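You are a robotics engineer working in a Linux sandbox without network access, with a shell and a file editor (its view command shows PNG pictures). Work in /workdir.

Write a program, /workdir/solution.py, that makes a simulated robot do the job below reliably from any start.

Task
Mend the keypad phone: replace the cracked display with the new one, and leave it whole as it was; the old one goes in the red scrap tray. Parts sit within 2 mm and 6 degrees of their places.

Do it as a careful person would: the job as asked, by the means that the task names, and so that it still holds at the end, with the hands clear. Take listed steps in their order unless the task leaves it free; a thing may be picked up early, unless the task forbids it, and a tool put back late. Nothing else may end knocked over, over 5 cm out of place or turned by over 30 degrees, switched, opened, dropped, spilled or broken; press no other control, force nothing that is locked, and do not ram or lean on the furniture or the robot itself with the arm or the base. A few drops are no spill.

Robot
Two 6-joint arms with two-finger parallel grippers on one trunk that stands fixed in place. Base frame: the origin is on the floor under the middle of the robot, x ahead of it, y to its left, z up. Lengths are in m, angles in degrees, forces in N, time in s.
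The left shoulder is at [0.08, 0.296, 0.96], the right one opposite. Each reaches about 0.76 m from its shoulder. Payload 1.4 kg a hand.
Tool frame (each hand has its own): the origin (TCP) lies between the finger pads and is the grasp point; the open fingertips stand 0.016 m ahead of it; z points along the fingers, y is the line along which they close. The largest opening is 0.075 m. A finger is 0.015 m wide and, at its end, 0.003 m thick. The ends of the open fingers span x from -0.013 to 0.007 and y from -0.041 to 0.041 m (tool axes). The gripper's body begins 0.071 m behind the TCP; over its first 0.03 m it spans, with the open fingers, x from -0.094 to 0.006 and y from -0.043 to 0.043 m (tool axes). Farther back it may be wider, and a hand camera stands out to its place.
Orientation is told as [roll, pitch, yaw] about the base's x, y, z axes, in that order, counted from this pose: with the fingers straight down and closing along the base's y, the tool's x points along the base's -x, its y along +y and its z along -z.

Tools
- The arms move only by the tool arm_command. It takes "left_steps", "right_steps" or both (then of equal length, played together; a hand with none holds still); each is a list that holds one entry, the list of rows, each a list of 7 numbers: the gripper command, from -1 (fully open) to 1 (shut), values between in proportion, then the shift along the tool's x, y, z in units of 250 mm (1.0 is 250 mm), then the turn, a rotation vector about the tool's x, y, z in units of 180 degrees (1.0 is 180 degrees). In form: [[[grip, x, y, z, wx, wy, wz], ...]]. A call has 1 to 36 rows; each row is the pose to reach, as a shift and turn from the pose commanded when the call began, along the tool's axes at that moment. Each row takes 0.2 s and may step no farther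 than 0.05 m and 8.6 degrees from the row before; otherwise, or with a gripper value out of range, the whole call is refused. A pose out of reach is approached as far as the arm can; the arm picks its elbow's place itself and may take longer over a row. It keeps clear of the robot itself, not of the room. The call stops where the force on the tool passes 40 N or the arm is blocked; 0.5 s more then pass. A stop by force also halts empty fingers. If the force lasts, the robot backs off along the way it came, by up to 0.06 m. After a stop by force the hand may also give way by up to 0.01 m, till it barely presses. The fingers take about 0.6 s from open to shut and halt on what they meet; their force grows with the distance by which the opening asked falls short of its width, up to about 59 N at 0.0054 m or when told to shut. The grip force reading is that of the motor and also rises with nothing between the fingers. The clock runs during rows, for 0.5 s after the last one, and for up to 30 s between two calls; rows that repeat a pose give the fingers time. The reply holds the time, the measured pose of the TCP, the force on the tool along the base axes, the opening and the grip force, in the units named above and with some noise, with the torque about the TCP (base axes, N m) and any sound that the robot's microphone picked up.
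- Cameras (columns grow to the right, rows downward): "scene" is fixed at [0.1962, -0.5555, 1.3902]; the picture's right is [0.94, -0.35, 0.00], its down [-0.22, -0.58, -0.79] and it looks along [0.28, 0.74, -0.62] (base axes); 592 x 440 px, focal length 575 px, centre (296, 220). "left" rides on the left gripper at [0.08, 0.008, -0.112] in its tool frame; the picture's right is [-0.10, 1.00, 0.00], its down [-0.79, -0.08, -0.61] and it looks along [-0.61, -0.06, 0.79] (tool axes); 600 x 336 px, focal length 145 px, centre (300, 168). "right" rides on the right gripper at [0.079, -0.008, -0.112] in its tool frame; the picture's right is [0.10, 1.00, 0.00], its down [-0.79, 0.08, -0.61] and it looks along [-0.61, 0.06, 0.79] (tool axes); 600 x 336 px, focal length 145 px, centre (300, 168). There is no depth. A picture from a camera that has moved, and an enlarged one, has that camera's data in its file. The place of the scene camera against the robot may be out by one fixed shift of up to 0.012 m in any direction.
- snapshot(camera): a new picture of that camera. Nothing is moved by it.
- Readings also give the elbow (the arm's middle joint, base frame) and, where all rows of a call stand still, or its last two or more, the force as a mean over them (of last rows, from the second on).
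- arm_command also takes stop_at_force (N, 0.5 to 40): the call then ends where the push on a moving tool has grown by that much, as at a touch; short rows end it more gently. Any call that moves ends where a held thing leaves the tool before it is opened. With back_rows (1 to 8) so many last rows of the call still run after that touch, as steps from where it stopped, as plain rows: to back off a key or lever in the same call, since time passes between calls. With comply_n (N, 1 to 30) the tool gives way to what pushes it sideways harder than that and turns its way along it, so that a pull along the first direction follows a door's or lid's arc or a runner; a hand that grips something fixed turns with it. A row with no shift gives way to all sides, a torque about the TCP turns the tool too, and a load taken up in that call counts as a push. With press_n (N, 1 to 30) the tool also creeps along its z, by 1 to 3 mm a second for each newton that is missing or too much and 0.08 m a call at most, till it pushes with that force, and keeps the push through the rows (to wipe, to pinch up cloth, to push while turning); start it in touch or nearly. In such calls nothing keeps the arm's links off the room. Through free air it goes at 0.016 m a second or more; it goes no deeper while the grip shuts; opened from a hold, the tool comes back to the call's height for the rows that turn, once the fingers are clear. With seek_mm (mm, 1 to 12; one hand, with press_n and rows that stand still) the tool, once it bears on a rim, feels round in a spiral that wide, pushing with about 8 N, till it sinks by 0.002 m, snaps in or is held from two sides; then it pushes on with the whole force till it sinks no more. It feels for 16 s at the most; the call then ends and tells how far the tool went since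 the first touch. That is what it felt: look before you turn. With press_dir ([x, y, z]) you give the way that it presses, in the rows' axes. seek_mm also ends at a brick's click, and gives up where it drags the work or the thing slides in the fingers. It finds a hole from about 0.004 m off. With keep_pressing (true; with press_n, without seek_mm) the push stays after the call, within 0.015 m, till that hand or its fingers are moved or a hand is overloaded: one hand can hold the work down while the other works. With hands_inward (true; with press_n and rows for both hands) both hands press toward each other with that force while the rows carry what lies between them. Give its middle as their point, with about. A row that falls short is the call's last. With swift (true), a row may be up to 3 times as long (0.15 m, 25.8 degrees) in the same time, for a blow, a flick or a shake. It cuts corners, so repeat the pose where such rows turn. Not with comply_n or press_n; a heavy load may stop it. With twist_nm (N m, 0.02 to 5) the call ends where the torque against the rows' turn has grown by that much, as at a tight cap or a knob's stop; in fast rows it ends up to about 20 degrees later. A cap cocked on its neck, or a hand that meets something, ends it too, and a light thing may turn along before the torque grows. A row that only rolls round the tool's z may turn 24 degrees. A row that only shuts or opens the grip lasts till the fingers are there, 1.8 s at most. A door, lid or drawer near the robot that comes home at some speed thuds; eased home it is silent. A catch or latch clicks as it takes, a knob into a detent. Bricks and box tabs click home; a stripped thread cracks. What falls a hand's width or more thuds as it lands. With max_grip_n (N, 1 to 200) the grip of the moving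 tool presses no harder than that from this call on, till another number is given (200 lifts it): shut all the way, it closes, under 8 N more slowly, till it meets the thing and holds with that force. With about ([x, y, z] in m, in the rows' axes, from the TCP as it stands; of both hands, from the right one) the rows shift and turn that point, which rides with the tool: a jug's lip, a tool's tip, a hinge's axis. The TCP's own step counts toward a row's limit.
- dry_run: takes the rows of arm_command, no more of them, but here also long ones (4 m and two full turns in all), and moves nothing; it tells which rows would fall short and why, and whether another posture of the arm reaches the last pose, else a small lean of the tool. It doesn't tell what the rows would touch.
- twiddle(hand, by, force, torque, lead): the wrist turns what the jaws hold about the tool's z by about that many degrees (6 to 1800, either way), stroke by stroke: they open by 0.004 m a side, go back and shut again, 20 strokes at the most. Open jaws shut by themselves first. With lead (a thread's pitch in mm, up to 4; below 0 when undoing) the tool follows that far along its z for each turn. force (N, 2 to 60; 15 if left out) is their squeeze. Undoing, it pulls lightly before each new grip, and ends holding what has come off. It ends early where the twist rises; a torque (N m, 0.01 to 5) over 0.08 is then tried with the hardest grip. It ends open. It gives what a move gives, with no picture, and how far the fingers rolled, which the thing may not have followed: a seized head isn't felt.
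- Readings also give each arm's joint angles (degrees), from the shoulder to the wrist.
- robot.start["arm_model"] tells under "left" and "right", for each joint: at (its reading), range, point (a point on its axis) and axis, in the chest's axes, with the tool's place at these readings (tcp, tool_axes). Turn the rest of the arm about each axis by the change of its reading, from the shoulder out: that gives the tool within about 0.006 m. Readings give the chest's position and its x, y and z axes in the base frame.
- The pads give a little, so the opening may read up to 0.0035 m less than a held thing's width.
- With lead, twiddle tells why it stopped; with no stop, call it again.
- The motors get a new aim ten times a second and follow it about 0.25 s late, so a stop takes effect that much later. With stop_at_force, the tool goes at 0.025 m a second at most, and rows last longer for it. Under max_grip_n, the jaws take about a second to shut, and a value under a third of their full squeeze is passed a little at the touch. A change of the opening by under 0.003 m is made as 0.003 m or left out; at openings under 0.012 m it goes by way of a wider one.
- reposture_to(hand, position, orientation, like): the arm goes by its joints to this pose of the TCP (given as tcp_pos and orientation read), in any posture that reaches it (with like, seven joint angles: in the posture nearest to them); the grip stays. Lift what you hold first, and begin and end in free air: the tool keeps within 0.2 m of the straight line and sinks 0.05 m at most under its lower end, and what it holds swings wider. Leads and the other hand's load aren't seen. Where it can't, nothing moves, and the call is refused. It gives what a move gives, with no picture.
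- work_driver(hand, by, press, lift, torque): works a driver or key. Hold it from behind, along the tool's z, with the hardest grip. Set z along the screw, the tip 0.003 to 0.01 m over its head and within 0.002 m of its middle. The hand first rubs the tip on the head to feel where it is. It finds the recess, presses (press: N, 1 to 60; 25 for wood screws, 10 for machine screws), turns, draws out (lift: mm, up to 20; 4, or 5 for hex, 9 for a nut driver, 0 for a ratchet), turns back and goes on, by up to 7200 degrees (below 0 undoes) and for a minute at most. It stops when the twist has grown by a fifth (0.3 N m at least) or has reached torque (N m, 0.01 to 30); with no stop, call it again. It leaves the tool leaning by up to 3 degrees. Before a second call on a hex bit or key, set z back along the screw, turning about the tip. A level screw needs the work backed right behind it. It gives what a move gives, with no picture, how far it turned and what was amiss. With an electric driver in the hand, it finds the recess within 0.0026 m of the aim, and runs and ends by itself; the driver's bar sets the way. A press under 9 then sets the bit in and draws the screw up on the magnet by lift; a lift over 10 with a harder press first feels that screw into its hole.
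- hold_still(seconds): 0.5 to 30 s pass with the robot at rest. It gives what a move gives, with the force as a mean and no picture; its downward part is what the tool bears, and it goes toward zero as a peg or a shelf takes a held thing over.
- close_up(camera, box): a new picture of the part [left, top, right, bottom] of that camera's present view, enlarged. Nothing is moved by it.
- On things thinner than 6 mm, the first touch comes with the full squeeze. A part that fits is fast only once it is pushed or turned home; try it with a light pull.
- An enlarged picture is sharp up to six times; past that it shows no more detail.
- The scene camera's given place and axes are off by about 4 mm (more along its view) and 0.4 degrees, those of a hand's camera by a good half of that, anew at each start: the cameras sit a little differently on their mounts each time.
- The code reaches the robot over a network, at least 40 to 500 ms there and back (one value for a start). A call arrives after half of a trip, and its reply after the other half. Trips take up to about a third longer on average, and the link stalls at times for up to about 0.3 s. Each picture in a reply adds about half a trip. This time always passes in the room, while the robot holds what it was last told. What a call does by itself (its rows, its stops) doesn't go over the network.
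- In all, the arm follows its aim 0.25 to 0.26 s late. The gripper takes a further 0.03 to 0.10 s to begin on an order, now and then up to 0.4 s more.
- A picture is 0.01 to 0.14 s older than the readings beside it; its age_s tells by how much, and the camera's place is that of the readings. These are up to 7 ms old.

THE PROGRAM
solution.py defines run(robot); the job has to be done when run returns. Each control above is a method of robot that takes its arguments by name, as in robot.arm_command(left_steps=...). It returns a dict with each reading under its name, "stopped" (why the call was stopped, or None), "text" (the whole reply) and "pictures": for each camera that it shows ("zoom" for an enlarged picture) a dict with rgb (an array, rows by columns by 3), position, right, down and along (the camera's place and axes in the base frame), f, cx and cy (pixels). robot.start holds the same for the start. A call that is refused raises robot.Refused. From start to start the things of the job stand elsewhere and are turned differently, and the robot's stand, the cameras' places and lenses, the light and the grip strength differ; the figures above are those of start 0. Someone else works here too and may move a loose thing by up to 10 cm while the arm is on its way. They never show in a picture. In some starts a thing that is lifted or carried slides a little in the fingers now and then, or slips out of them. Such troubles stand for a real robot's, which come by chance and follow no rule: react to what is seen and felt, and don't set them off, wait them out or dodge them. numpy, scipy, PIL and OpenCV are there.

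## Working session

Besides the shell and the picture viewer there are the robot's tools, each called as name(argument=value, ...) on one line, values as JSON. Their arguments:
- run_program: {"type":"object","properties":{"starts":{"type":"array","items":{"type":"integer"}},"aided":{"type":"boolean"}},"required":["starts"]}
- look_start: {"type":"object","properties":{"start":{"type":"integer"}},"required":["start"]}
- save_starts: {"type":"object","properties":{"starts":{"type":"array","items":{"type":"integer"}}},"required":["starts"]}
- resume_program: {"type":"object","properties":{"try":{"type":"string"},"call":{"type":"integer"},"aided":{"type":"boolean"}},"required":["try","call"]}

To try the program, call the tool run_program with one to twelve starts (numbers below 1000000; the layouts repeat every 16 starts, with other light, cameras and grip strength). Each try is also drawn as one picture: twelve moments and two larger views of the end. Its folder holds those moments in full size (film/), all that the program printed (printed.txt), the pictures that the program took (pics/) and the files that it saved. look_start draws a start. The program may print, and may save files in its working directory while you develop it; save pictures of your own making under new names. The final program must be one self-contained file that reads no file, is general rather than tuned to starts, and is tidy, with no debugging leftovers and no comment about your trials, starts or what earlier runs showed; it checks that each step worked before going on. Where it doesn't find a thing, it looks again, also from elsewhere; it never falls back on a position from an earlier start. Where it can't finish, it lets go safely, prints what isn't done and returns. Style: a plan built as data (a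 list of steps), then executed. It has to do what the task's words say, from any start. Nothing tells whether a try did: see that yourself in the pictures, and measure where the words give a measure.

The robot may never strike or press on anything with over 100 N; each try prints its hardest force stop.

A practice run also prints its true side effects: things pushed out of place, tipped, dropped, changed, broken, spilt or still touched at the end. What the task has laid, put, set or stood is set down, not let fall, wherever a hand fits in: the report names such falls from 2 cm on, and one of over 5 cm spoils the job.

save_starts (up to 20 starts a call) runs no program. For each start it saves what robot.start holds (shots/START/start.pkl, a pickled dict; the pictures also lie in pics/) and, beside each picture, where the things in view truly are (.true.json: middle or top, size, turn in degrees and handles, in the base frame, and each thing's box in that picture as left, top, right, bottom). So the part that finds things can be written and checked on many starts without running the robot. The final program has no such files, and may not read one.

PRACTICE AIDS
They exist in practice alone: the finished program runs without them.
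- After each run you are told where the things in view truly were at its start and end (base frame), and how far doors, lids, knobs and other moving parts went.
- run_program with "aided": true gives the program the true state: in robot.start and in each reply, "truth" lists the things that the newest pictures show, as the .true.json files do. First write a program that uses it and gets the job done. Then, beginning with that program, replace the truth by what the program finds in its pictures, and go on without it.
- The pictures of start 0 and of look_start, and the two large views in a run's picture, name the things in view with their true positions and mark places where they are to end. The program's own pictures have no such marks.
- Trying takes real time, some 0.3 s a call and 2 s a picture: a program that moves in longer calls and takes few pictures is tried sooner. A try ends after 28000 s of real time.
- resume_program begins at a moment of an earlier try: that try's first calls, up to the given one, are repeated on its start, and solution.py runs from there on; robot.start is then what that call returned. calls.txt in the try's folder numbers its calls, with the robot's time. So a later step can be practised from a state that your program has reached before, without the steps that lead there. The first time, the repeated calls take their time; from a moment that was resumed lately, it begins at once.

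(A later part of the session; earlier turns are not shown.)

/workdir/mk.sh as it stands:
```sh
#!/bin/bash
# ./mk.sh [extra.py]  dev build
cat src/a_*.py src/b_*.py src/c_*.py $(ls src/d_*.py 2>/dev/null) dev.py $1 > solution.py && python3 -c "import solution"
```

```bash
cd /workdir && sed -n 1,480p src/d_job.py
```

```text
# ---------------------------------------------------------------- the workbench

TABLE_HEIGHTS = (740, 700, 780)     # where the table top is looked for, in the base frame
CLEAR = 49                          # above this height nothing on the bench is in the way
CRUISE = 65                         # the bench is crossed at this height, since a moving arm sags
LOWEST = 30                         # the body of a hand stays this high above the table
BEHIND = 70                         # behind this line the leaflet stands and leans back
FAIR_REACH = (12, 8, 5, 3, 2, 2)            # pixels, for a fit from a fair guess
WIDE_REACH = (12, 12, 8, 8, 5, 3, 2, 2)     # and from a poor one
SLANTS = [[(0, 0, 10), (0, 0, 21), (0, 0, 32)],     # pitch, roll and height of a dropped part
          [(90, 0, 19), (0, 90, 19), (45, 0, 19), (0, 45, 19), (180, 0, 6), (180, 0, 28)]]
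DETOUR = 20                         # the strain that is worth putting a part down on its way


class Thing:
    """A thing on the bench. Its origin is in the middle of its underside.

    seat: its place in the phone; hold: how far above its underside the fingertips take it;
    rim: how far above the seat it meets the phone; snaps: whether it is a push fit;
    give: its width in the fingers as a share of its own; rests: the heights at which it may lie;
    twofold: whether it looks the same turned round; likeness: the poorest fit that counts as seeing it.
    """

    def __init__(self, name, solids, seat=None, width=0, hold=0, rim=0, squeeze=30,
                 snaps=False, give=1, rests=(0,), twofold=False, likeness=.6):
        self.name, self.hold, self.rim, self.squeeze = name, hold, rim, squeeze
        self.snaps, self.give, self.rests, self.twofold = snaps, give, rests, twofold
        self.likeness = likeness
        self.seat = self.pose = None if seat is None else frame(seat)
        self.shape(solids, width)
        self.askew = False          # whether it has fallen, and may lie anyhow or on other things
        self.turned = False         # whether its axes are swapped
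        self.refusals = 0           # how often it would not go into its seat
        self.shunned = []           # the ways to hold it that were blocked

    def shape(self, solids, width):
        self.solids, self.corners, self.width = solids, corners(solids), width
        self.squeezed = [solid.moved(np.diag([1, self.give, 1, 1])) for solid in solids]
        self.opening = min(WIDE_OPEN, width + 18)
        self.half_length, self.height = self.corners[:, 0].max(), self.corners[:, 2].max()
        self.slender = self.height > self.half_length

    def turn(self):
        """Swap its axes, so that the fingers take it by its other pair of sides."""
        quarter = flat(0, 0, 0, -90 if self.turned else 90)
        longer = np.ptp(self.corners[:, 0]) - np.ptp(self.corners[:, 1])
        self.shape([solid.moved(inv(quarter)) for solid in self.solids], self.width + longer)
        self.seat, self.pose, self.turned = self.seat @ quarter, self.pose @ quarter, not self.turned

    def turn_over(self):
        """Take its face for its underside from now on."""
        over = frame((0, 0, self.height), (0, 180, 0))
        self.shape([solid.moved(over) for solid in self.solids], self.width)
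        self.pose = self.pose @ over

    @property
    def seated(self):
        return self.seat is not None and self.pose is self.seat

    def surface(self):
        """Points all over the box round it."""
        low, high = self.corners.min(0), self.corners.max(0)
        return np.array(list(itertools.product(*map(np.linspace, low, high, (25, 25, 2)))))

    def touches(self, points, margin):
        """Whether any of these points is within a margin of the box round it."""
        points = apply(inv(self.pose), points)
        low, high = self.corners.min(0) - margin, self.corners.max(0) + margin
        return ((points > low) & (points < high)).all(1).any()

    def tipped(self, pitch):
        """Its pose when it touches the table at a pitch."""
        pose = frame(turn=(0, pitch, 0))
        return raised(pose, -apply(pose, self.corners)[:, 2].min())

    def footprint(self, pose):
        """The box of the table that it and the fingers round it take up."""
        x, y = np.abs(self.corners[:, :2]).max(0)
        if self.width:
            x, y = max(x, 20), self.opening / 2 + 6
        points = apply(pose, np.array([[s * x, t * y, 0] for s in BOTH for t in BOTH]))
        return np.array([points[:, 0].min(), points[:, 0].max(), points[:, 1].min(), points[:, 1].max()])


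def make_things():
    guard = dict(width=58, hold=4, rim=11.5, snaps=True, twofold=True, likeness=.77)
    display = dict(seat=(-24, 0, 29), width=33, rim=2, squeeze=20, twofold=True)
    things = [
        Thing('jig', jig_model(), (0, 0, 0)),
        Thing('body', body_model(), (0, 0, 20.6)),
        Thing('cracked display', display_model(), hold=3.6, **display),
        Thing('new display', display_model(), hold=2.8, rests=(13, 0, 3), **display),
        Thing('retainer', retainer_model(), (-24, 0, 29), width=39, hold=2.8, rim=5, snaps=True),
        Thing('keypad', keypad_model(), (25, 0, 30.6), width=34, hold=5, rim=2, squeeze=10, give=.98),
        Thing('cover', cover_model(), (0, 0, 29), width=52, hold=3.2, rim=4, snaps=True),
        Thing('top guard', guard_model(), (-53, 0, 26.6), **guard),
        Thing('bottom guard', guard_model(), (53, 0, 26.6), **guard),
        Thing('tray', tray_model(), twofold=True),
        Thing('board', board_model(), twofold=True)]
    things = {thing.name: thing for thing in things}
    things['new display'].pose = None
    return things


def overlap(a, b, margin):
    return a[0] < b[1] + margin and b[0] < a[1] + margin and a[2] < b[3] + margin and b[2] < a[3] + margin


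class Bench:
    """What is known of the things on the table, and how to move clear of them."""

    def __init__(self, robot):
        self.robot = robot
        self.arms = [Arm(robot, 'left'), Arm(robot, 'right')]
        self.things = make_things()
        self.hquality = 0  #dev
        self.held = None            # the thing in the working hand
        self.grasp = None           # its pose in the tool frame
        self.lost = None            # a thing that is not where it was thought to be
        self.blocked = None         # the points round the jig that are not bare table
        self.spots = {}             # the place kept on the table for each part

    def state(self):  #dev
        return dict(poses={n: t.pose for n, t in self.things.items()}, seated=[n for n, t in self.things.items() if t.seated], held=self.held and self.held.name, grasp=self.grasp, eye=self.arm.eye, width=self.arm.width, view=self.arm.view(), side=self.arm.side)  #dev

    def seated(self):
        return [thing for thing in self.things.values() if thing.seated and thing is not self.held]

    def assembly(self, *things):
        return [solid.moved(thing.seat) for thing in things for solid in thing.solids]

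    def scene(self, *without):
        """Everything else that the working camera may see; the table is sunk so as to hide no edge."""
        arm, view = self.arm, self.arm.view()
        scene = [(TABLE, view @ frame((0, 0, -10))), (finger_model(arm.width), inv(arm.eye))]
        for thing in self.things.values():
            if thing.pose is not None and thing not in without:
                pose = inv(arm.eye) @ self.grasp if thing is self.held else view @ thing.pose
                scene.append((thing.solids, pose))
        return scene

    def headroom(self, points, *without):
        """How far these points are above whatever is under them."""
        view = inv(frame(np.r_[points[:, :2].mean(0), 5000], (180, 0, 0)))
        seen = apply(view, points)
        scene = [(thing.solids, view @ thing.pose) for thing in self.things.values()
                 if thing.pose is not None and thing not in without]
        return cast(scene + [(TABLE, view)], seen / seen[:, 2:])[0] - seen[:, 2]

    def at_rest(self, thing):
        """The exact pose of a part that seems to lie on the bare table, or else None."""
        lying = thing.tipped(90 * quarters(thing.pose))
        spot = thing.pose @ inv(lying)
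        rest = flat(*spot[:2, 3], 0, heading(spot)) @ lying
        seen, resting = apply(thing.pose, thing.surface()), apply(rest, thing.surface())
        near = np.abs(seen - resting)[:, 2].max() < 6
        return rest if near and self.headroom(resting, thing).min() > -.5 else None

    def is_twin(self, thing, pose):
        """Whether another part, which might be taken for this one, is known to be there."""
        return any(other is not thing and other.pose is not None and other.width and thing.width
                   and np.linalg.norm(gap(pose, other.pose)[:2]) < 12 for other in self.things.values())

    def in_tray(self, thing):
        inside = apply(inv(self.things['tray'].pose) @ thing.pose, thing.corners)
        return thing is not self.held and (np.abs(inside) < (56, 46, 22)).all()

    def is_free(self, thing, spot, margin):
        """Whether there is room at a spot of the table for a part and the fingers."""
        taken = [other.footprint(other.pose) for other in self.things.values()
                 if other is not thing and other.pose is not None]
        taken += [self.things[name].footprint(kept) for name, kept in self.spots.items()
                  if name != thing.name]
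        box = thing.footprint(spot)
        if any(overlap(box, other, margin) for other in taken):
            return False
        return ((self.blocked > box[::2]) & (self.blocked < box[1::2])).all(1).sum() < 12

    def checked(self, stopped):
        """Make sure that a move has ended well, with the part still in the fingers."""
        thing = self.held
        if thing is not None and self.arm.width < thing.width - 4.5:
            thing.pose, thing.askew = self.arm.tool() @ self.grasp, True
            self.held, self.lost = None, thing
            raise Trouble('the %s slipped out of the fingers' % thing.name)
        if stopped:
            raise Trouble('the arm was stopped')

    def above(self, pose):
        """This pose of the tool, raised if need be till the hand and its load are at cruising height."""
        load = TIPS[:3, 3] if self.held is None else apply(self.grasp, self.held.corners)
        return raised(pose, max(0, CRUISE - apply(pose, np.vstack([HAND, load]))[:, 2].min()))

    def travel(self, goal, opening=None):
        """Go to a pose, clear of everything on the bench."""
        arm, here = self.arm, self.arm.tool()
        way = [self.above(here), self.above(goal), goal]
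        for pose, last, pace in zip(way, [here] + way, (15, 30, 15)):
            if np.abs(gap(last, pose)).max() > 3:
                self.checked(arm.move(pose, pace))
            if opening is not None:
                arm.opening = opening

    def rest(self, arm):
        """Take an arm out of the way, to its own side."""
        if (arm.tool() @ TIPS)[2, 3] < CRUISE + 10:
            arm.move(raised(arm.tool(), 40))
        shoulder = arm.chain.points[0]
        arm.move(arm.base() @ hand_pose((270, shoulder[1] * 1.2, 930)))


# ---------------------------------------------------------------- looking

class Lookout(Bench):
    """Finds and measures things with the working hand's camera."""

    def snapshot(self):
        return Picture(self.robot.snapshot(camera=self.arm.side)['pictures'][self.arm.side])

    def gaze_at(self, point, distance, aside=0):
        """Bring the camera to look at a point from the arm's side of it."""
        arm = self.arm
        out = point[:2] - arm.shoulder()
        turn = np.degrees(np.arctan2(out[1], out[0])) + aside
        for tilt in range(0, 50, 5):
            pose = hand_pose((0, 0, 0), turn, tilt)
            ray = (frame(turn=(0, 0, turn)) @ frame(turn=(0, -15 - tilt, 0)))[:3, 2]
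            pose[:3, 3] += point + distance * ray - (pose @ arm.eye)[:3, 3]
            angles = arm.angles_for(pose)
            if angles is not None and angles[2] > 50:
                self.travel(pose, None if self.held else WIDE_OPEN)
                return True
        return False

    def calibrate(self):
        """Find the camera's place on the hand from the open fingers."""
        arm = self.arm
        picture = arm.look(apply(arm.tool(), np.array([[7, -45, 18], [7, 45, 18], [0, 0, -15]])), (5, 5))
        fingers, ahead, fits = finger_model(arm.width), frame((0, 0, 150)), []
        for back in range(-10, 11, 5):
            facing = inv(ahead) @ frame((0, 0, back)) @ inv(arm.eye)
            guess = align(picture, [solid.moved(facing) for solid in fingers], ahead, BACKDROP, 7) @ facing
            fits.append(Fit(picture, fingers, guess, BACKDROP, (3, 3, 3, .1, .1, .1), (12, 12, 8, 5, 3, 2)))
        fit = max(fits, key=lambda fit: fit.quality)
        self.robot.note('fit', 'fingers', fit, inv(arm.eye))  #dev
        print('  eye', F(twist(inv(fit.pose))), round(fit.quality, 2))  #dev
        if fit.quality > .6:
            arm.eye = inv(fit.pose)
        return fit.quality > .6

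    def see_jig(self, picture, span=0, least=.6):
        """Correct the working arm by the jig and the parts seated in it. Tells if they were seen."""
        things = self.seated()
        solids, others, guess = self.assembly(*things), self.scene(*things), self.arm.view()
        if span:
            guess = align(picture, solids, guess, others, span, 6)
            fit = Fit(picture, solids, guess, others, (20, 20, 20, 5, 5, 5), WIDE_REACH)
        else:
            fit = Fit(picture, solids, guess, others, (3, 3, 3, 1.5, 1.5, 1.5))
        self.robot.note('fit', 'jig', fit, self.arm.view(), self.state())  #dev
        self.quality = fit.quality  #dev
        seen = fit.quality > least and fit.count > 60
        if seen:
            self.arm.correct(fit, np.eye(4))
        return seen or (not span and self.see_jig(picture, 15))

    def take_bearings(self):
        """Calibrate the working arm's camera and place by a look at the jig."""
        arm = self.arm
        for aside in (0, 30, -30):
            if self.gaze_at(np.array([0, -40 * (aside != 0), 30]), 230, aside):
                arm.calibrated = arm.calibrated or self.calibrate()
                picture = arm.look(1.2 * self.things['jig'].corners)
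                if self.see_jig(picture, 30) and self.see_jig(picture) and arm.calibrated:
                    return
        raise Trouble('the hand camera could not make out the jig')

    def see_loose(self, thing, guess, span, turn):
        """Look near a guessed pose for a thing that lies flat. If it is there, note where."""
        arm, lying = self.arm, thing.tipped(90 * quarters(guess))
        solids, guess = [solid.moved(lying) for solid in thing.solids], guess @ inv(lying)
        margin = np.array([[s * span, t * span, 0] for s in BOTH for t in BOTH])
        picture = arm.look(apply(guess, (corners(solids) + margin[:, None]).reshape(-1, 3)), (1.8, 6))
        others = self.scene(thing)
        fits = []
        for yaw in np.arange(min(0, 15 - turn), max(1, turn), 30):
            start = arm.view() @ guess @ flat(0, 0, 0, yaw)
            pose = align(picture, solids, start, others, span, min(turn, 15))
            fits.append(Fit(picture, solids, pose, others, (5, 5, 3, 1.5, 1.5, 5), FAIR_REACH))
        fit = max(fits, key=lambda fit: fit.quality * fit.count)
        self.robot.note('fit', 'loose ' + thing.name, fit, arm.view() @ guess, self.state())  #dev
        found = inv(arm.view()) @ fit.pose
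        self.quality = fit.quality  #dev
        alike = fit.quality > (.5 if quarters(lying) else thing.likeness) and fit.count >= 40
        if not alike or found[2, 2] < .99 or abs(gap(guess, found)[2]) > 8:
            print('    not seen', thing.name, round(fit.quality, 2), fit.count, F(gap(guess, found)))  #dev
            return False
        thing.pose = arm.correct(fit, flat(*found[:2, 3], guess[2, 3], heading(found)), loose=True) @ lying
        return True

    def see_askew(self, thing):
        """Measure how a part lies on others. One that needs no push may prove to be seated."""
        arm, guess, thing.pose = self.arm, thing.pose, thing.pose.copy()
        picture = arm.look(apply(guess, 1.1 * thing.corners), (2.6, 4.5))
        if np.linalg.norm(guess[:2, 3]) < 90:
            self.see_jig(picture)
        view, others = arm.view(), self.scene(thing)
        level = Fit(picture, thing.solids, view @ thing.seat, others, (1, 1, .05, .05, .05, 1))
        starts = [view @ guess] + [level.pose] * bool(np.abs(gap(guess, thing.seat)).max() < 6)
        fits = [Fit(picture, thing.solids, start, others, (2, 2, 2, 3, 3, 2)) for start in starts]
        if max(fit.quality for fit in fits) < thing.likeness + .1:
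            start = align(picture, thing.solids, view @ guess, others, 12, 15)
            fits.append(Fit(picture, thing.solids, start, others, (4, 4, 4, 8, 8, 8), WIDE_REACH))
        fit = max(fits, key=lambda fit: fit.quality)
        if len(starts) > 1 and level.quality > fit.quality - .07:
            fit = level
        self.robot.note('fit', 'askew ' + thing.name, fit, view @ guess, self.state())  #dev
        self.quality = fit.quality  #dev
        print('   askew', F(gap(thing.seat, inv(view) @ fit.pose)), round(fit.quality, 2), round(level.quality, 2))  #dev
        if fit.quality < thing.likeness or fit.count < 30:
            return False
        thing.pose, thing.askew = inv(view) @ fit.pose, True
        floor = thing.seat[2, 3] if len(starts) > 1 else 0
        ray = thing.pose[:3, 3] - inv(view)[:3, 3]
        thing.pose[:3, 3] += ray / ray[2] * max(0, floor - thing.pose[2, 3])
        if fit is level and not thing.snaps and np.abs(gap(thing.seat, thing.pose)).max() < .8:
            thing.pose, thing.askew = thing.seat, False
        return True

    def see_held(self, picture):
        """Follow the held thing in the fingers, where it may slide and rock."""
        arm, thing = self.arm, self.held
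        thing.pose = arm.tool() @ self.grasp
        if thing.pose[2, 2] < .9:       # held on edge, its pitch does not show
            return
        others, leeway = self.scene(thing), (1.5, .4, 1.5, .4, 2, .4)
        fit = Fit(picture, thing.squeezed, inv(arm.eye) @ self.grasp, others, leeway)
        if fit.quality < .72:
            print('    held wide', round(fit.quality, 2))  #dev
            for x, z, pitch in itertools.product((-5, 0, 5), (0, 3), (-12, 0, 12)):
                guess = inv(arm.eye) @ frame((x, 0, z)) @ self.grasp @ frame(turn=(0, pitch, 0))
                other = Fit(picture, thing.squeezed, guess, others, (3, .4, 3, .4, 6, .4), FAIR_REACH)
                if other.quality > fit.quality + .05 and other.count > .8 * fit.count:
                    fit = other
        self.robot.note('fit', 'held ' + thing.name, fit, inv(arm.eye) @ self.grasp, self.state())  #dev
        self.hquality = fit.quality  #dev
        if fit.quality > .45:
            self.grasp = arm.eye @ fit.pose
            thing.pose = arm.tool() @ self.grasp

    def inspect_held(self):
        """A close look at the held thing alone."""
        before = self.grasp  #dev
        picture = self.arm.look(apply(self.arm.tool() @ self.grasp, 1.2 * self.held.corners), (3, 6))
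        self.see_held(picture)
        print('   held', F(twist(inv(before) @ self.grasp)), round(self.hquality, 2))  #dev

    def watch_jig(self, place, thing):
        """One look at a part's place on the jig, for the arm's true place and for what it holds."""
        picture = self.arm.look(apply(place, 1.1 * thing.corners), (2.6, 3.2))
        self.see_jig(picture)
        if self.quality < .6: print('    jig not seen', round(self.quality, 2))  #dev
        if self.held:
            self.see_held(picture)

    def watch_seat(self, thing):
        self.watch_jig(thing.seat, thing)

    def is_home(self, thing):
        """Whether a close look shows a part in its seat."""
        picture = self.arm.look(apply(thing.seat, 1.1 * thing.corners), (2.6, 4.5))
        self.see_jig(picture)
        view = self.arm.view()
        fit = Fit(picture, thing.solids, view @ thing.seat, self.scene(thing), np.ones(6))
        self.robot.note('fit', 'home ' + thing.name, fit, view @ thing.seat, self.state())  #dev
        print('   home', thing.name, F(gap(thing.seat, inv(view) @ fit.pose)), round(fit.quality, 2), fit.count)  #dev
        return fit.quality > .45 and np.abs(gap(thing.seat, inv(view) @ fit.pose)[:3]).max() < 1.5

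    def locate(self, thing):
        """Check that a thing is still where it was last seen."""
        if thing.seated:
            self.watch_seat(thing)
            return
        guess = self.at_rest(thing) if thing.askew else thing.pose
        if guess is not None and (self.see_loose(thing, guess, 8, 5) or self.see_loose(thing, guess, 25, 15)):
            return
        if thing.seat is None or not self.see_askew(thing):
            self.lost = thing
            raise Trouble('the %s was not where it had been' % thing.name)

    def find_in(self, thing, box, ahead):
        """Look for a thing in a box of the table, level or else askew."""
        picture = self.arm.look(np.array([[x, y, 0] for x in box[:2] for y in box[2:]]), (1, 3))
        turn, places = 90 if thing.twofold else 180, []
        for rest in thing.rests:
            for pose in sightings(picture, self.arm.view(), thing.solids, rest, box,
                                  range(-turn, turn, 10), 'teal' if rest else 'table'):
                if not self.is_twin(thing, pose):
                    if self.see_loose(thing, flat(*pose[:3, 3], ahead), 12, turn):
                        thing.askew = False
                        return True
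                    places.append(pose[:2, 3])
        return thing.seat is not None and self.find_askew(thing, places[:3], ahead)

    def find_askew(self, thing, places, ahead):
        """Look round some places for a part that lies on other things or has toppled."""
        square = np.array([[42 * s, 42 * t, 15] for s in BOTH for t in BOTH])
        pictures = [self.arm.look(np.r_[place, 0] + square) for place in places]
        for slants, (place, picture) in itertools.product(SLANTS, zip(places, pictures)):
            pose = self.likeliest(thing, picture, place, [slants])
            if pose is not None:
                picture = self.arm.look(np.r_[pose[:2, 3], 0] + square)
                pose = self.likeliest(thing, picture, pose[:2, 3], SLANTS)
            if pose is not None:
                if thing.twofold and np.cos(np.radians(heading(pose) - ahead)) < 0:
                    pose = pose @ flat(0, 0, 0, 180)
                thing.pose, thing.askew = pose, True
                if self.at_rest(thing) is not None:
                    thing.pose = self.at_rest(thing)
                return True
        return False

    def likeliest(self, thing, picture, place, kinds):
        """The pose that fits a picture best among those in which a part rests on something, if any."""
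        view, others = self.arm.view(), self.scene(thing)
        fits = [fit for slants in kinds for fit in strewn(picture, view, thing.solids, place, slants, others)]
        for fit in sorted(fits, key=lambda fit: -fit.quality * fit.count):
            pose = inv(view) @ fit.pose
            headroom = self.headroom(apply(pose, thing.surface()), thing).min()
            if fit.quality > .6: print('     strewn', F(twist(pose)), round(fit.quality, 2), fit.count, F(headroom))  #dev
            alike = fit.quality > max(.68, thing.likeness) and fit.count > 35
            if alike and abs(headroom) < 6 and not self.is_twin(thing, pose):
                return pose
        return None

    def search(self, thing, around, radius):
        """Look for a loose thing round a point, from several sides if need be."""
        before, thing.pose = thing.pose, None
        ahead = 0 if before is None else heading(before)
        around = np.r_[around[:2], 0]
        box = np.repeat(around[:2], 2) + radius * np.array([-1, 1, -1, 1])
        close_by = around[:2] + sorted(itertools.product((0, -44, 44), repeat=2), key=np.linalg.norm)
        for aside, distance in ((0, 300), (40, 260), (-40, 260), (0, 380)):
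            if self.gaze_at(around, distance, aside):
                self.see_jig(self.arm.look(self.things['jig'].corners))
                fallen = thing.askew and self.find_askew(thing, close_by, ahead)
                if fallen or self.find_in(thing, box, ahead):
                    print('  found', thing.name, F(twist(thing.pose)), thing.askew)  #dev
                    self.lost = None
                    return
        thing.pose = before
        raise Trouble('the %s was not found' % thing.name)

    def map_table(self):
        """Note which of the table round the jig is bare."""
        bare = False
        for x in (170, 0, -170):
            self.gaze_at(np.array([x, -70, 0]), 320)
            self.see_jig(self.arm.look(self.things['jig'].corners))
            picture = self.snapshot()
            image, points, pixels = from_above(picture, self.arm.view(), (-350, 350, -240, 60), 0, 3)
            image = cv2.GaussianBlur(image, (0, 0), .8)
            near = picture.holds(pixels) & (np.abs(points[..., :2] - [x, -70]).max(2) < 200)
            off = np.abs(image - np.median(image[near], axis=0))
            rough = cv2.morphologyEx(image, cv2.MORPH_GRADIENT, np.ones((3, 3)))
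            plain = (near & (off[..., 0] < .7) & (np.hypot(off[..., 1], off[..., 2]) < .14)
                     & (rough < [.07, .035, .035]).all(2))
            _, labels, sizes, _ = cv2.connectedComponentsWithStats(plain.astype(np.uint8), connectivity=4)
            bare = bare | (plain & (sizes[labels, cv2.CC_STAT_AREA] > 800))
            self.robot.note('map', plain, bare, self.arm.view())  #dev
        self.blocked = points[cv2.dilate(bare.astype(np.uint8), np.ones((3, 3))) == 0][:, :2]


# ---------------------------------------------------------------- planning

class Planner(Lookout):
    """Chooses arms, grasps and places. A way to hold a part is (cost, arm, tool in the part's frame)."""

    def grasps(self, thing):
```

```bash
cd /workdir && sed -n 481,990p src/d_job.py
```

```text
        """The ways to hold a part from what is now its top: (arm, tool in its frame, cost)."""
        toppled = quarters(thing.pose)
        lying = frame(turn=(0, -90 * toppled, 0))
        extent = apply(inv(lying), thing.corners)
        low, high = extent.min(0), extent.max(0)
        lying = lying @ frame(((low[0] + high[0]) / 2 if toppled else 0, 0, low[2]))
        hold = max(thing.hold, high[2] - low[2] - 12)
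        depth = high[2] - low[2] - hold
        for tilt in sorted(range(-30, 46, 5) if toppled else range(-25, 36, 5), key=abs):
            lean = np.radians(tilt)
            tips = np.array([np.tan(lean) * depth / 2, 0, hold + 5.5 * min(.57, abs(np.sin(lean)))])
            for arm in self.arms:
                for turn in (0, 180):
                    tool = lying @ flat(0, 0, 0, turn) @ hand_pose(tips, 0, tilt)
                    cost = abs(tilt) * (.5 if depth > 8 else 1) + 3 * (arm is not self.arm)
                    cost += 15 * sum(np.abs(gap(tool, other)[3:]).max() < 8 for other in thing.shunned)
                    yield arm, tool, cost

    def strain(self, arm, tool):
        """How ill an arm takes a pose and the way up from it; infinite if it cannot."""
        hand, knuckles = apply(tool, HAND), apply(tool, KNUCKLES)
        low = hand[:, 2].min()
        if (hand @ [0, 1, -.5]).max() > BEHIND or low < LOWEST:
            return np.inf
        for other in self.things.values():
            if other.pose is not None and other is not self.held:
                if other.touches(knuckles, 1) or (low < CLEAR and other.touches(hand, 15)):
                    return np.inf
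        elbows = []
        for height in (CRUISE + 5 - min(low, (tool @ TIPS)[2, 3]), -10):
            angles = arm.angles_for(raised(tool, height))
            if angles is None or abs(angles[5]) > 112 or angles[2] < 32:
                return np.inf
            elbows.append(angles[2])
        return np.interp(min(elbows), (32, 42, 62), (20, 8, 0)) + 30 * (low < CLEAR)

    def crowding(self, thing, tool):
        """How ill the fingers fit in beside a part that lies on other things."""
        fingers = np.vstack([corners(finger_model(opening))
                             for opening in np.arange(thing.opening, thing.width, -3)])
        headroom = self.headroom(apply(thing.pose @ tool, fingers[fingers[:, 2] > -20]), thing).min()
        return 10 * max(0, .5 - headroom)

    def grasps_at(self, thing, pose):
        """The ways in which a part can be held at a pose, the easiest first: (cost, arm, tool)."""
        ways = [(cost + self.strain(arm, pose @ tool), arm, tool) for arm, tool, cost in self.grasps(thing)]
        if thing.askew and pose is thing.pose:
            ways = [(cost + self.crowding(thing, tool), arm, tool)
                    for cost, arm, tool in ways if cost < np.inf]
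        return sorted((way for way in ways if way[0] < np.inf), key=lambda way: way[0])

    def ways_to_carry(self, thing):
        if thing is self.held:
            return [(0, self.arm, inv(self.grasp))]
        return self.grasps_at(thing, thing.pose)

    def easiest(self, ways, pose):
        """The one of these ways that is the easiest if it has to do at another pose as well."""
        best = (np.inf, None, None)
        for cost, arm, tool in ways:
            if cost < best[0]:
                best = min(best, (cost + self.strain(arm, pose @ tool), arm, tool), key=lambda way: way[0])
        return best

    def direct(self, thing, goal):
        """Whether a part had best go to a pose without being put down on the way."""
        ways = self.ways_to_carry(thing)
        ends = max((end[0][0] for end in (ways, self.grasps_at(thing, goal)) if end), default=0)
        return self.easiest(ways, goal)[0] < ends + DETOUR

    def handiest(self, thing, places):
        """The one of these poses to which a part is most easily brought."""
        def cost(place):
            afresh = [way[0] + 2 * DETOUR for way in self.grasps_at(thing, place)]
            return min([self.easiest(ways, place)[0]] + afresh)

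        ways = self.ways_to_carry(thing)
        return min(places, key=cost)

    def choose_sides(self, thing):
        """Have a display taken by its other pair of sides if that is much easier."""
        costs = {}
        for _ in range(2):
            ways = self.grasps_at(thing, thing.pose) if abs(thing.pose[2, 1]) < .7 else []
            costs[thing.turned] = ways[0][0] if ways else np.inf
            thing.turn()
        print('  sides', costs)  #dev
        if thing.turned != (costs[True] + DETOUR / 2 < costs[False]):
            thing.turn()

    def place_in_tray(self, thing):
        floor = raised(self.things['tray'].pose, 4)
        return self.handiest(thing, [floor @ flat(0, 0, 0, yaw) for yaw in range(0, 180, 30)])

    def spot_for(self, thing, goal=None, pitch=None):
        """A spot kept for a part, easy to reach from where it is and, if given, from its goal.

        It will lie there as it does now, unless a pitch is given.
        """
        ways, spot = self.ways_to_carry(thing), self.spots.get(thing.name)
        tipped = thing.tipped(90 * quarters(thing.pose) if pitch is None else pitch)
        if spot is not None and self.is_free(thing, spot, 0) and self.easiest(ways, spot @ tipped)[1]:
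            return spot @ tipped
        near = (thing.pose if goal is None else (thing.pose + goal) / 2)[:2, 3]
        step, yaws = (10, [0]) if goal is None else (20, [0, 45, -45, 90])
        if thing.askew:
            step, yaws = 30, [0, 45, -45, 90, -90, 135, -135, 180]
        points = itertools.product(range(-280, 281, step), range(-160, 1, step), yaws)
        legs = [ways] + ([] if goal is None else [self.grasps_at(thing, goal)])
        legs = [[way for way in leg if apply(tipped @ way[2], HAND)[:, 2].min() > LOWEST] for leg in legs]
        floor, best = sum(leg[0][0] if leg else np.inf for leg in legs), (np.inf, None)
        for x, y, yaw in sorted(points, key=lambda point: np.linalg.norm(point[:2] - near)):
            spot, cost = flat(x, y, 0, yaw), np.linalg.norm((x, y) - near) / 25
            if cost + floor < best[0] and self.is_free(thing, spot, 6):
                cost += sum(self.easiest(leg[:12], spot @ tipped)[0] for leg in legs)
                if cost < best[0]:
                    best = (cost, spot)
        if best[1] is None:
            raise Trouble('there is no room to put the %s down' % thing.name)
        self.spots[thing.name] = best[1]
        print('  spot', thing.name, self.easiest(ways, best[1] @ tipped)[1].side, F(twist(best[1])), F(best[0]))  #dev
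        return best[1] @ tipped


# ---------------------------------------------------------------- handling

class Handler(Planner):
    """Picks parts up, puts them down and seats them, and recovers those that went astray."""

    def use(self, arm):
        """Make an arm the working one."""
        if arm is not self.arm:
            self.rest(self.arm)
            if not arm.calibrated:
                arm.state[12:16] = self.arm.state[12:16]
            self.arm = arm
            arm.settle()
            self.take_bearings()

    def come_down(self, goal, look, limits):
        """Lower the hand to a pose till its fingertips are seen to be there. Tells if they got near.

        Moving fingers shake the joints loose, so open ones are closed a little before the look.
        """
        arm, opening, trim = self.arm, self.arm.opening, np.zeros(3)
        for attempt in range(7):
            if attempt:
                arm.opening = opening
                self.checked(arm.move(raised(frame(trim) @ goal(), 8), 6))
            aim = goal()
            self.checked(arm.move(frame(trim) @ aim, 3))
            if self.held is None:
                arm.opening = opening - 8
                arm.ease(.45)
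            miss = gap(aim @ TIPS, arm.tool() @ TIPS)
            print('     try', F(miss))  #dev
            trim = np.clip(trim - .3 * miss[:3], -2, 2)
            if (np.abs(miss) < 1.5 * np.array(limits)).all():
                look()
                miss = gap(goal() @ TIPS, arm.tool() @ TIPS)
                print('     at ', F(miss), round(self.quality, 2))  #dev
                if (np.abs(miss) < limits).all():
                    break
        return np.abs(miss[:3]).max() < 4

    def pick(self, thing, tool):
        """Grip a part and lift it."""
        arm, depth = self.arm, thing.height - thing.hold
        self.travel(raised(thing.pose @ tool, 45), thing.opening)
        self.locate(thing)
        self.checked(arm.move(raised(thing.pose @ tool, 14), 10))
        self.locate(thing)
        limits = (2, 2, np.clip(.35 * depth, .5, 1.2), 2, 2, 2)
        if not self.come_down(lambda: thing.pose @ tool, lambda: self.locate(thing), limits):
            thing.shunned.append(tool)
            raise Trouble('the fingers could not get round the %s' % thing.name)
        arm.sounds = ''
        arm.grip(0, rows=7, max_grip_n=thing.squeeze)
        miss = gap(thing.pose @ tool @ TIPS, arm.tool() @ TIPS)
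        print('   grip', F(arm.width), F(miss))  #dev
        if not -3.5 < arm.width - thing.width < 1.2 or miss[2] > .7 * depth:
            if arm.width > thing.width + 1.2 and miss[2] > -.5:
                thing.hold += .4
            arm.grip(thing.opening)
            raise Trouble('the fingers missed the %s' % thing.name)
        self.held, self.grasp = thing, inv(tool) @ frame(-(inv(thing.pose)[:3, :3] @ miss[:3]) * [1, 0, 1])
        seated, aim, height = thing.seated, arm.aim, arm.tool()[2, 3]
        forces = []  #dev
        for lift in range(6, 85, 5):
            self.checked(arm.send([raised(aim, lift)] * 2))
            forces.append(arm.force[2])  #dev
            if arm.tool()[2, 3] > height + 4:
                break
        print('   pull', F(min(forces)), lift, arm.sounds)  #dev
        self.travel(self.above(thing.pose @ tool))
        self.inspect_held()
        if seated:
            self.watch_seat(self.things['body'])
            if self.quality < .7: print('   BODY?', round(self.quality, 2))  #dev

    def let_go(self):
        """Release the held part where it bears, and rise from it."""
        arm, thing = self.arm, self.held
        arm.ease(.6)
        thing.pose, self.held = arm.tool() @ self.grasp, None
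        arm.grip(thing.opening)
        self.checked(arm.move(raised(arm.tool(), 25), 6))

    def set_down(self, place):
        """Lower the held thing till it bears on what is under it, and let it go."""
        arm, thing = self.arm, self.held
        self.travel(self.above(place @ inv(self.grasp)))
        self.inspect_held()
        self.checked(arm.move(raised(place @ inv(self.grasp), 12 if place[2, 2] > .99 else 20), 10))
        goal = place @ inv(self.grasp)
        self.checked(arm.move(raised(goal, -2), 3))
        for _ in range(6):
            height = arm.tool()[2, 3]
            self.checked(arm.send([raised(arm.aim, -depth) for depth in (2.5, 5, 7.5)]))
            if height - arm.tool()[2, 3] < 2.5:
                break
        print('   down', _, F(gap(goal, arm.tool())), F(arm.force))  #dev
        self.let_go()
        thing.askew = place[2, 2] < .99
        if thing.askew:
            self.lost = thing
            self.search(thing, thing.pose[:3, 3], 60)
        else:
            thing.pose = flat(*thing.pose[:2, 3], place[2, 3], heading(thing.pose))
            self.locate(thing)

    def offer(self, feel):
        """Lower the held part lightly onto its seat. Tells if it has dropped in."""
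        arm, thing = self.arm, self.held
        self.checked(arm.move(raised(thing.seat @ inv(self.grasp), thing.rim + 10), 6))
        self.watch_seat(thing)
        out = thing.seat[:2, 3] - arm.shoulder()
        hover = frame(np.r_[-.4 * out / np.linalg.norm(out), thing.rim + 2.5]) @ thing.seat
        if not self.come_down(lambda: hover @ inv(self.grasp), lambda: self.watch_seat(thing),
                              (.8, .8, 2, 1, 1, 1)):
            return False
        if feel:
            arm.press(8, 3, seek_mm=2)
            self.checked(None)
        else:
            self.checked(arm.send([raised(arm.aim, -depth) for depth in np.arange(3, thing.rim + 17, 3)]))
        self.watch_seat(thing)
        miss = gap(thing.seat, thing.pose)
        print('   offered', F(miss), round(self.quality, 2), round(self.hquality, 2), F(arm.force[2]))  #dev
        propped = max(0, thing.rim - (inv(self.grasp) @ TIPS)[2, 3])    # by fingertips on the rim
        return (np.abs(miss[:3]) < ((1.3, 1.3, 2.6) if thing.snaps else (.95, .95, 1.4 + propped))).all()

    def insert(self):
        """Put the held part into its seat."""
        arm, thing = self.arm, self.held
        self.travel(self.above(thing.seat @ inv(self.grasp)))
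        self.watch_seat(thing)
        arm.sounds, forces = '', [22, 30, 30]
        for attempt in range(8):
            dropped_in = self.offer(feel=attempt == 5)
            if dropped_in and thing.snaps and 'snap' not in arm.sounds:
                before = self.grasp  #dev
                arm.press(forces.pop(0), 22)
                self.checked(None)
                self.watch_seat(thing)
                print('   pressed', F(gap(thing.seat, thing.pose)), 'slip', F(twist(inv(before) @ self.grasp)))  #dev
            home = 'snap' in arm.sounds if thing.snaps else dropped_in
            if home or not forces:
                break
        if not home:
            thing.refusals += 1
            raise Trouble('the %s would not go into its seat' % thing.name)
        self.let_go()
        if thing.snaps:
            thing.pose = thing.seat
        thing.askew = not (thing.snaps and self.is_home(thing))
        if thing.askew:
            thing.pose = thing.pose.copy()
            self.locate(thing)
        if not thing.seated:
            raise Trouble('the %s did not go home' % thing.name)

    def take(self, thing, goal):
        """Get a part into a hand that can carry it to a pose."""
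        cost, arm, tool = self.easiest(self.ways_to_carry(thing), goal)
        if arm is None:
            raise Trouble('the %s is out of reach' % thing.name)
        if thing is not self.held:
            print('  carry', thing.name, arm.side, F(twist(tool @ DOWN)[3:]), F(cost))  #dev
            self.use(arm)
            self.pick(thing, tool)

    def park(self, thing, goal=None, pitch=None):
        """Put a part on a free spot of the table."""
        spot = self.spot_for(thing, goal, pitch)
        self.take(thing, spot)
        self.set_down(spot)

    def fetch(self, thing, goal):
        """Get a part ready to go to a pose, by way of the table if need be."""
        if not self.direct(thing, goal):
            self.park(thing, goal)
        self.take(thing, goal)

    def stand_up(self, thing):
        """Tip a toppled part back by a quarter; where the hand cannot lean so far, move it first."""
        toppled = quarters(thing.pose)
        pitch = 90 * toppled - np.sign(toppled) * (75 if thing.slender else 40)
        try:
            self.spot_for(thing, pitch=pitch)
        except Trouble:
            self.park(thing, flat(0, -120, 0) @ thing.tipped(pitch))
        else:
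            self.park(thing, pitch=pitch)

    def flip(self, thing):
        """Turn up a part that lies on its face: held lightly on edge, it is tripped over an end block."""
        middle = frame((0, 0, thing.height / 2))
        on_edge = frame((88, 0, 16 + thing.half_length), (0, 105, 0)) @ inv(middle)
        place = self.handiest(thing, [flat(0, 0, 0, end) @ on_edge for end in (0, 180)])
        self.fetch(thing, place)
        arm, start = self.arm, place @ inv(self.grasp)
        self.travel(start)
        self.watch_jig(place, thing)
        self.checked(arm.move(start, 3))
        arm.grip(0, max_grip_n=3)
        for share in (.2, .35, .45):
            self.checked(arm.move(frame(place[:3, 3] * [-share, 0, 0]) @ start, 3))
            arm.look(apply(place, 2 * thing.corners)); print('   trip', self.robot.n, arm.width, arm.force, F(arm.tool()[:3,3]))  #dev
        arm.grip(0, max_grip_n=thing.squeeze)
        self.grasp = self.grasp @ middle @ frame(turn=(0, -35, 0)) @ inv(middle)
        self.park(thing, pitch=67)

    def rescue(self, thing):
        """Lay a part on the table that has toppled, or that the fingers can take only crosswise."""
        for _ in range(6):
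            if thing is not self.held:
                if thing.askew and 'display' in thing.name:
                    self.choose_sides(thing)
                elif thing.turned:
                    thing.turn()
                if 'cracked' in thing.name and abs(quarters(thing.pose)) == 2:
                    thing.turn_over()
            if not (thing.turned or quarters(thing.pose)):
                return
            self.spots.pop(thing.name, None)
            if abs(quarters(thing.pose)) == 2 and not thing.slender:
                self.flip(thing)
            elif quarters(thing.pose):
                self.stand_up(thing)
            else:
                self.park(thing)
        raise Trouble('the %s could not be laid down' % thing.name)

    def recover(self):
        """Get the hand up and away from whatever went wrong, and find what has gone astray."""
        arm = self.arm
        arm.settle()
        if self.held is None and arm.opening == 0:
            arm.grip(min(WIDE_OPEN, arm.width + 15))
        self.travel(self.above(arm.tool()))
        if self.lost is not None:
            self.search(self.lost, self.lost.pose[:3, 3], 130)
        for thing in self.things.values():
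            if thing.askew or thing.turned:
                self.rescue(thing)


# ---------------------------------------------------------------- the job

class Repair(Handler):
    """The steps of the plan. Each may be repeated until it has worked."""

    def find_phone(self):
        """Search the table for the phone, and move the arm's frame to its jig."""
        arm, phone = self.arm, self.assembly(*self.seated())
        self.rest(self.arms[1])
        for x, y in ((430, 100), (480, -80), (480, 280), (330, 100)):
            if not self.gaze_at(np.array([x, y, TABLE_HEIGHTS[0]]), 340):
                continue
            picture, start = self.snapshot(), copy.deepcopy((arm.state, arm.doubt))
            for height in TABLE_HEIGHTS:
                for pose in sightings(picture, arm.view(), phone, height, (200, 700, y - 300, y + 300),
                                      range(0, 360, 15), count=3, grain=3):
                    arm.state[12:16] = np.r_[inv(pose)[:3, 3], heading(inv(pose))]
                    arm.doubt[12:16, 12:16] = np.diag([100, 100, 10, 10]) ** 2
                    if self.see_jig(arm.look(1.2 * corners(phone)), 20, least=.7):
                        return
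                    arm.state, arm.doubt = copy.deepcopy(start)
        raise Trouble('the phone was not found')

    def find(self, name, anchor, *shift):
        """Find a thing, searching round a point that is given by another thing and a shift from it."""
        self.search(self.things[name], self.things[anchor].pose[:2, 3] + shift, 150)

    def make_room(self):
        """Keep a spot on the table for every part that will have to be put down."""
        self.map_table()
        self.arms[1].state[12:16] = self.arm.state[12:16]
        old, new = self.things['cracked display'], self.things['new display']
        for thing, goal in ((old, self.place_in_tray(old)), (new, new.seat)):
            if not self.direct(thing, goal):
                self.spot_for(thing, goal)
        for name in ('cover', 'bottom guard', 'keypad', 'top guard', 'retainer'):
            self.spot_for(self.things[name])

    def take_off(self, name):
        """Take a part off the phone and lay it aside."""
        thing = self.things[name]
        if thing is self.held or thing.seated or thing.askew:
            self.park(thing)

    def scrap(self, name):
        """Lay a part in the tray."""
        thing, tray = self.things[name], self.things['tray']
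        if not self.in_tray(thing):
            self.fetch(thing, self.place_in_tray(thing))
            self.travel(self.above(self.place_in_tray(thing) @ inv(self.grasp)))
            self.locate(tray)
            self.set_down(self.place_in_tray(thing))
        if not self.in_tray(thing):
            raise Trouble('the %s did not end up in the tray' % name)
        self.spots.pop(name, None)

    def put_on(self, name, *over):
        """Seat a part. If it has refused, begin afresh; if it did so twice, also with the one below."""
        thing = self.things[name]
        if thing is self.held and thing.refusals:
            self.take_off(name)
        for below in over:
            if thing.refusals == 2 or not self.things[below].seated:
                self.fetch(self.things[below], self.things[below].seat)
                self.insert()
        if not thing.seated:
            self.fetch(thing, thing.seat)
            self.insert()
        self.spots.pop(name, None)

    def check(self, *names):
        """Look at the whole phone once more."""
        self.take_bearings()
        for name in names:
            if not self.is_home(self.things[name]):
                raise Trouble('the %s does not show in its seat' % name)

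    def withdraw(self):
        self.rest(self.arm)

    def give_up(self):
        """Put down what is held and take the hand away, as far as that can be done."""
        for action in (self.arm.settle, lambda: self.held and self.set_down(self.spot_for(self.held)),
                       self.withdraw):
            try:
                action()
            except (Trouble, self.robot.Refused) as trouble:
                print('While giving up:', trouble)


ATTEMPTS = 10
PLAN = [
    ('find_phone',),
    ('take_bearings',),
    ('find', 'board', 'jig', -170, -40),
    ('find', 'new display', 'board', 0, 0),
    ('find', 'tray', 'jig', 280, 0),
    ('make_room',),
    ('take_off', 'top guard'),
    ('take_off', 'bottom guard'),
    ('take_off', 'cover'),
    ('take_off', 'keypad'),
    ('take_off', 'retainer'),
    ('scrap', 'cracked display'),
    ('put_on', 'new display'),
    ('put_on', 'retainer', 'new display'),
    ('put_on', 'keypad'),
    ('put_on', 'cover', 'keypad'),
    ('put_on', 'top guard'),
    ('put_on', 'bottom guard'),
    ('check', 'cover', 'keypad', 'top guard', 'bottom guard'),
    ('withdraw',),
]


def carry_out(repair, action, *names):
    """Do a step of the plan, recovering and trying again after trouble. Tells if it worked."""
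    for attempt in range(ATTEMPTS):
        print(action, *names, repair.robot.n, repair.robot.last['clock'], round(time.process_time()))  #dev
        try:
            if attempt:
                repair.recover()
            getattr(repair, action)(*names)
            return True
        except (Trouble, repair.robot.Refused) as trouble:
            print('Trouble in %s: %s' % (wording(action, *names), trouble))
    return False


def wording(action, *names):
    return ' '.join([action.replace('_', ' '), *names[:1]])


def run(robot):
    repair = Repair(robot)
    for number, step in enumerate(PLAN):
        if not carry_out(repair, *step):
            repair.give_up()
            print('Not done:', '; '.join(wording(*step) for step in PLAN[number:]))
            return
    print('Done: the phone is whole with the new display, and the cracked one is in the tray.')
```

```bash
cd /workdir && ./mk.sh && cp -r src old/src_ctx10a && echo ok
```

```text
ok
```

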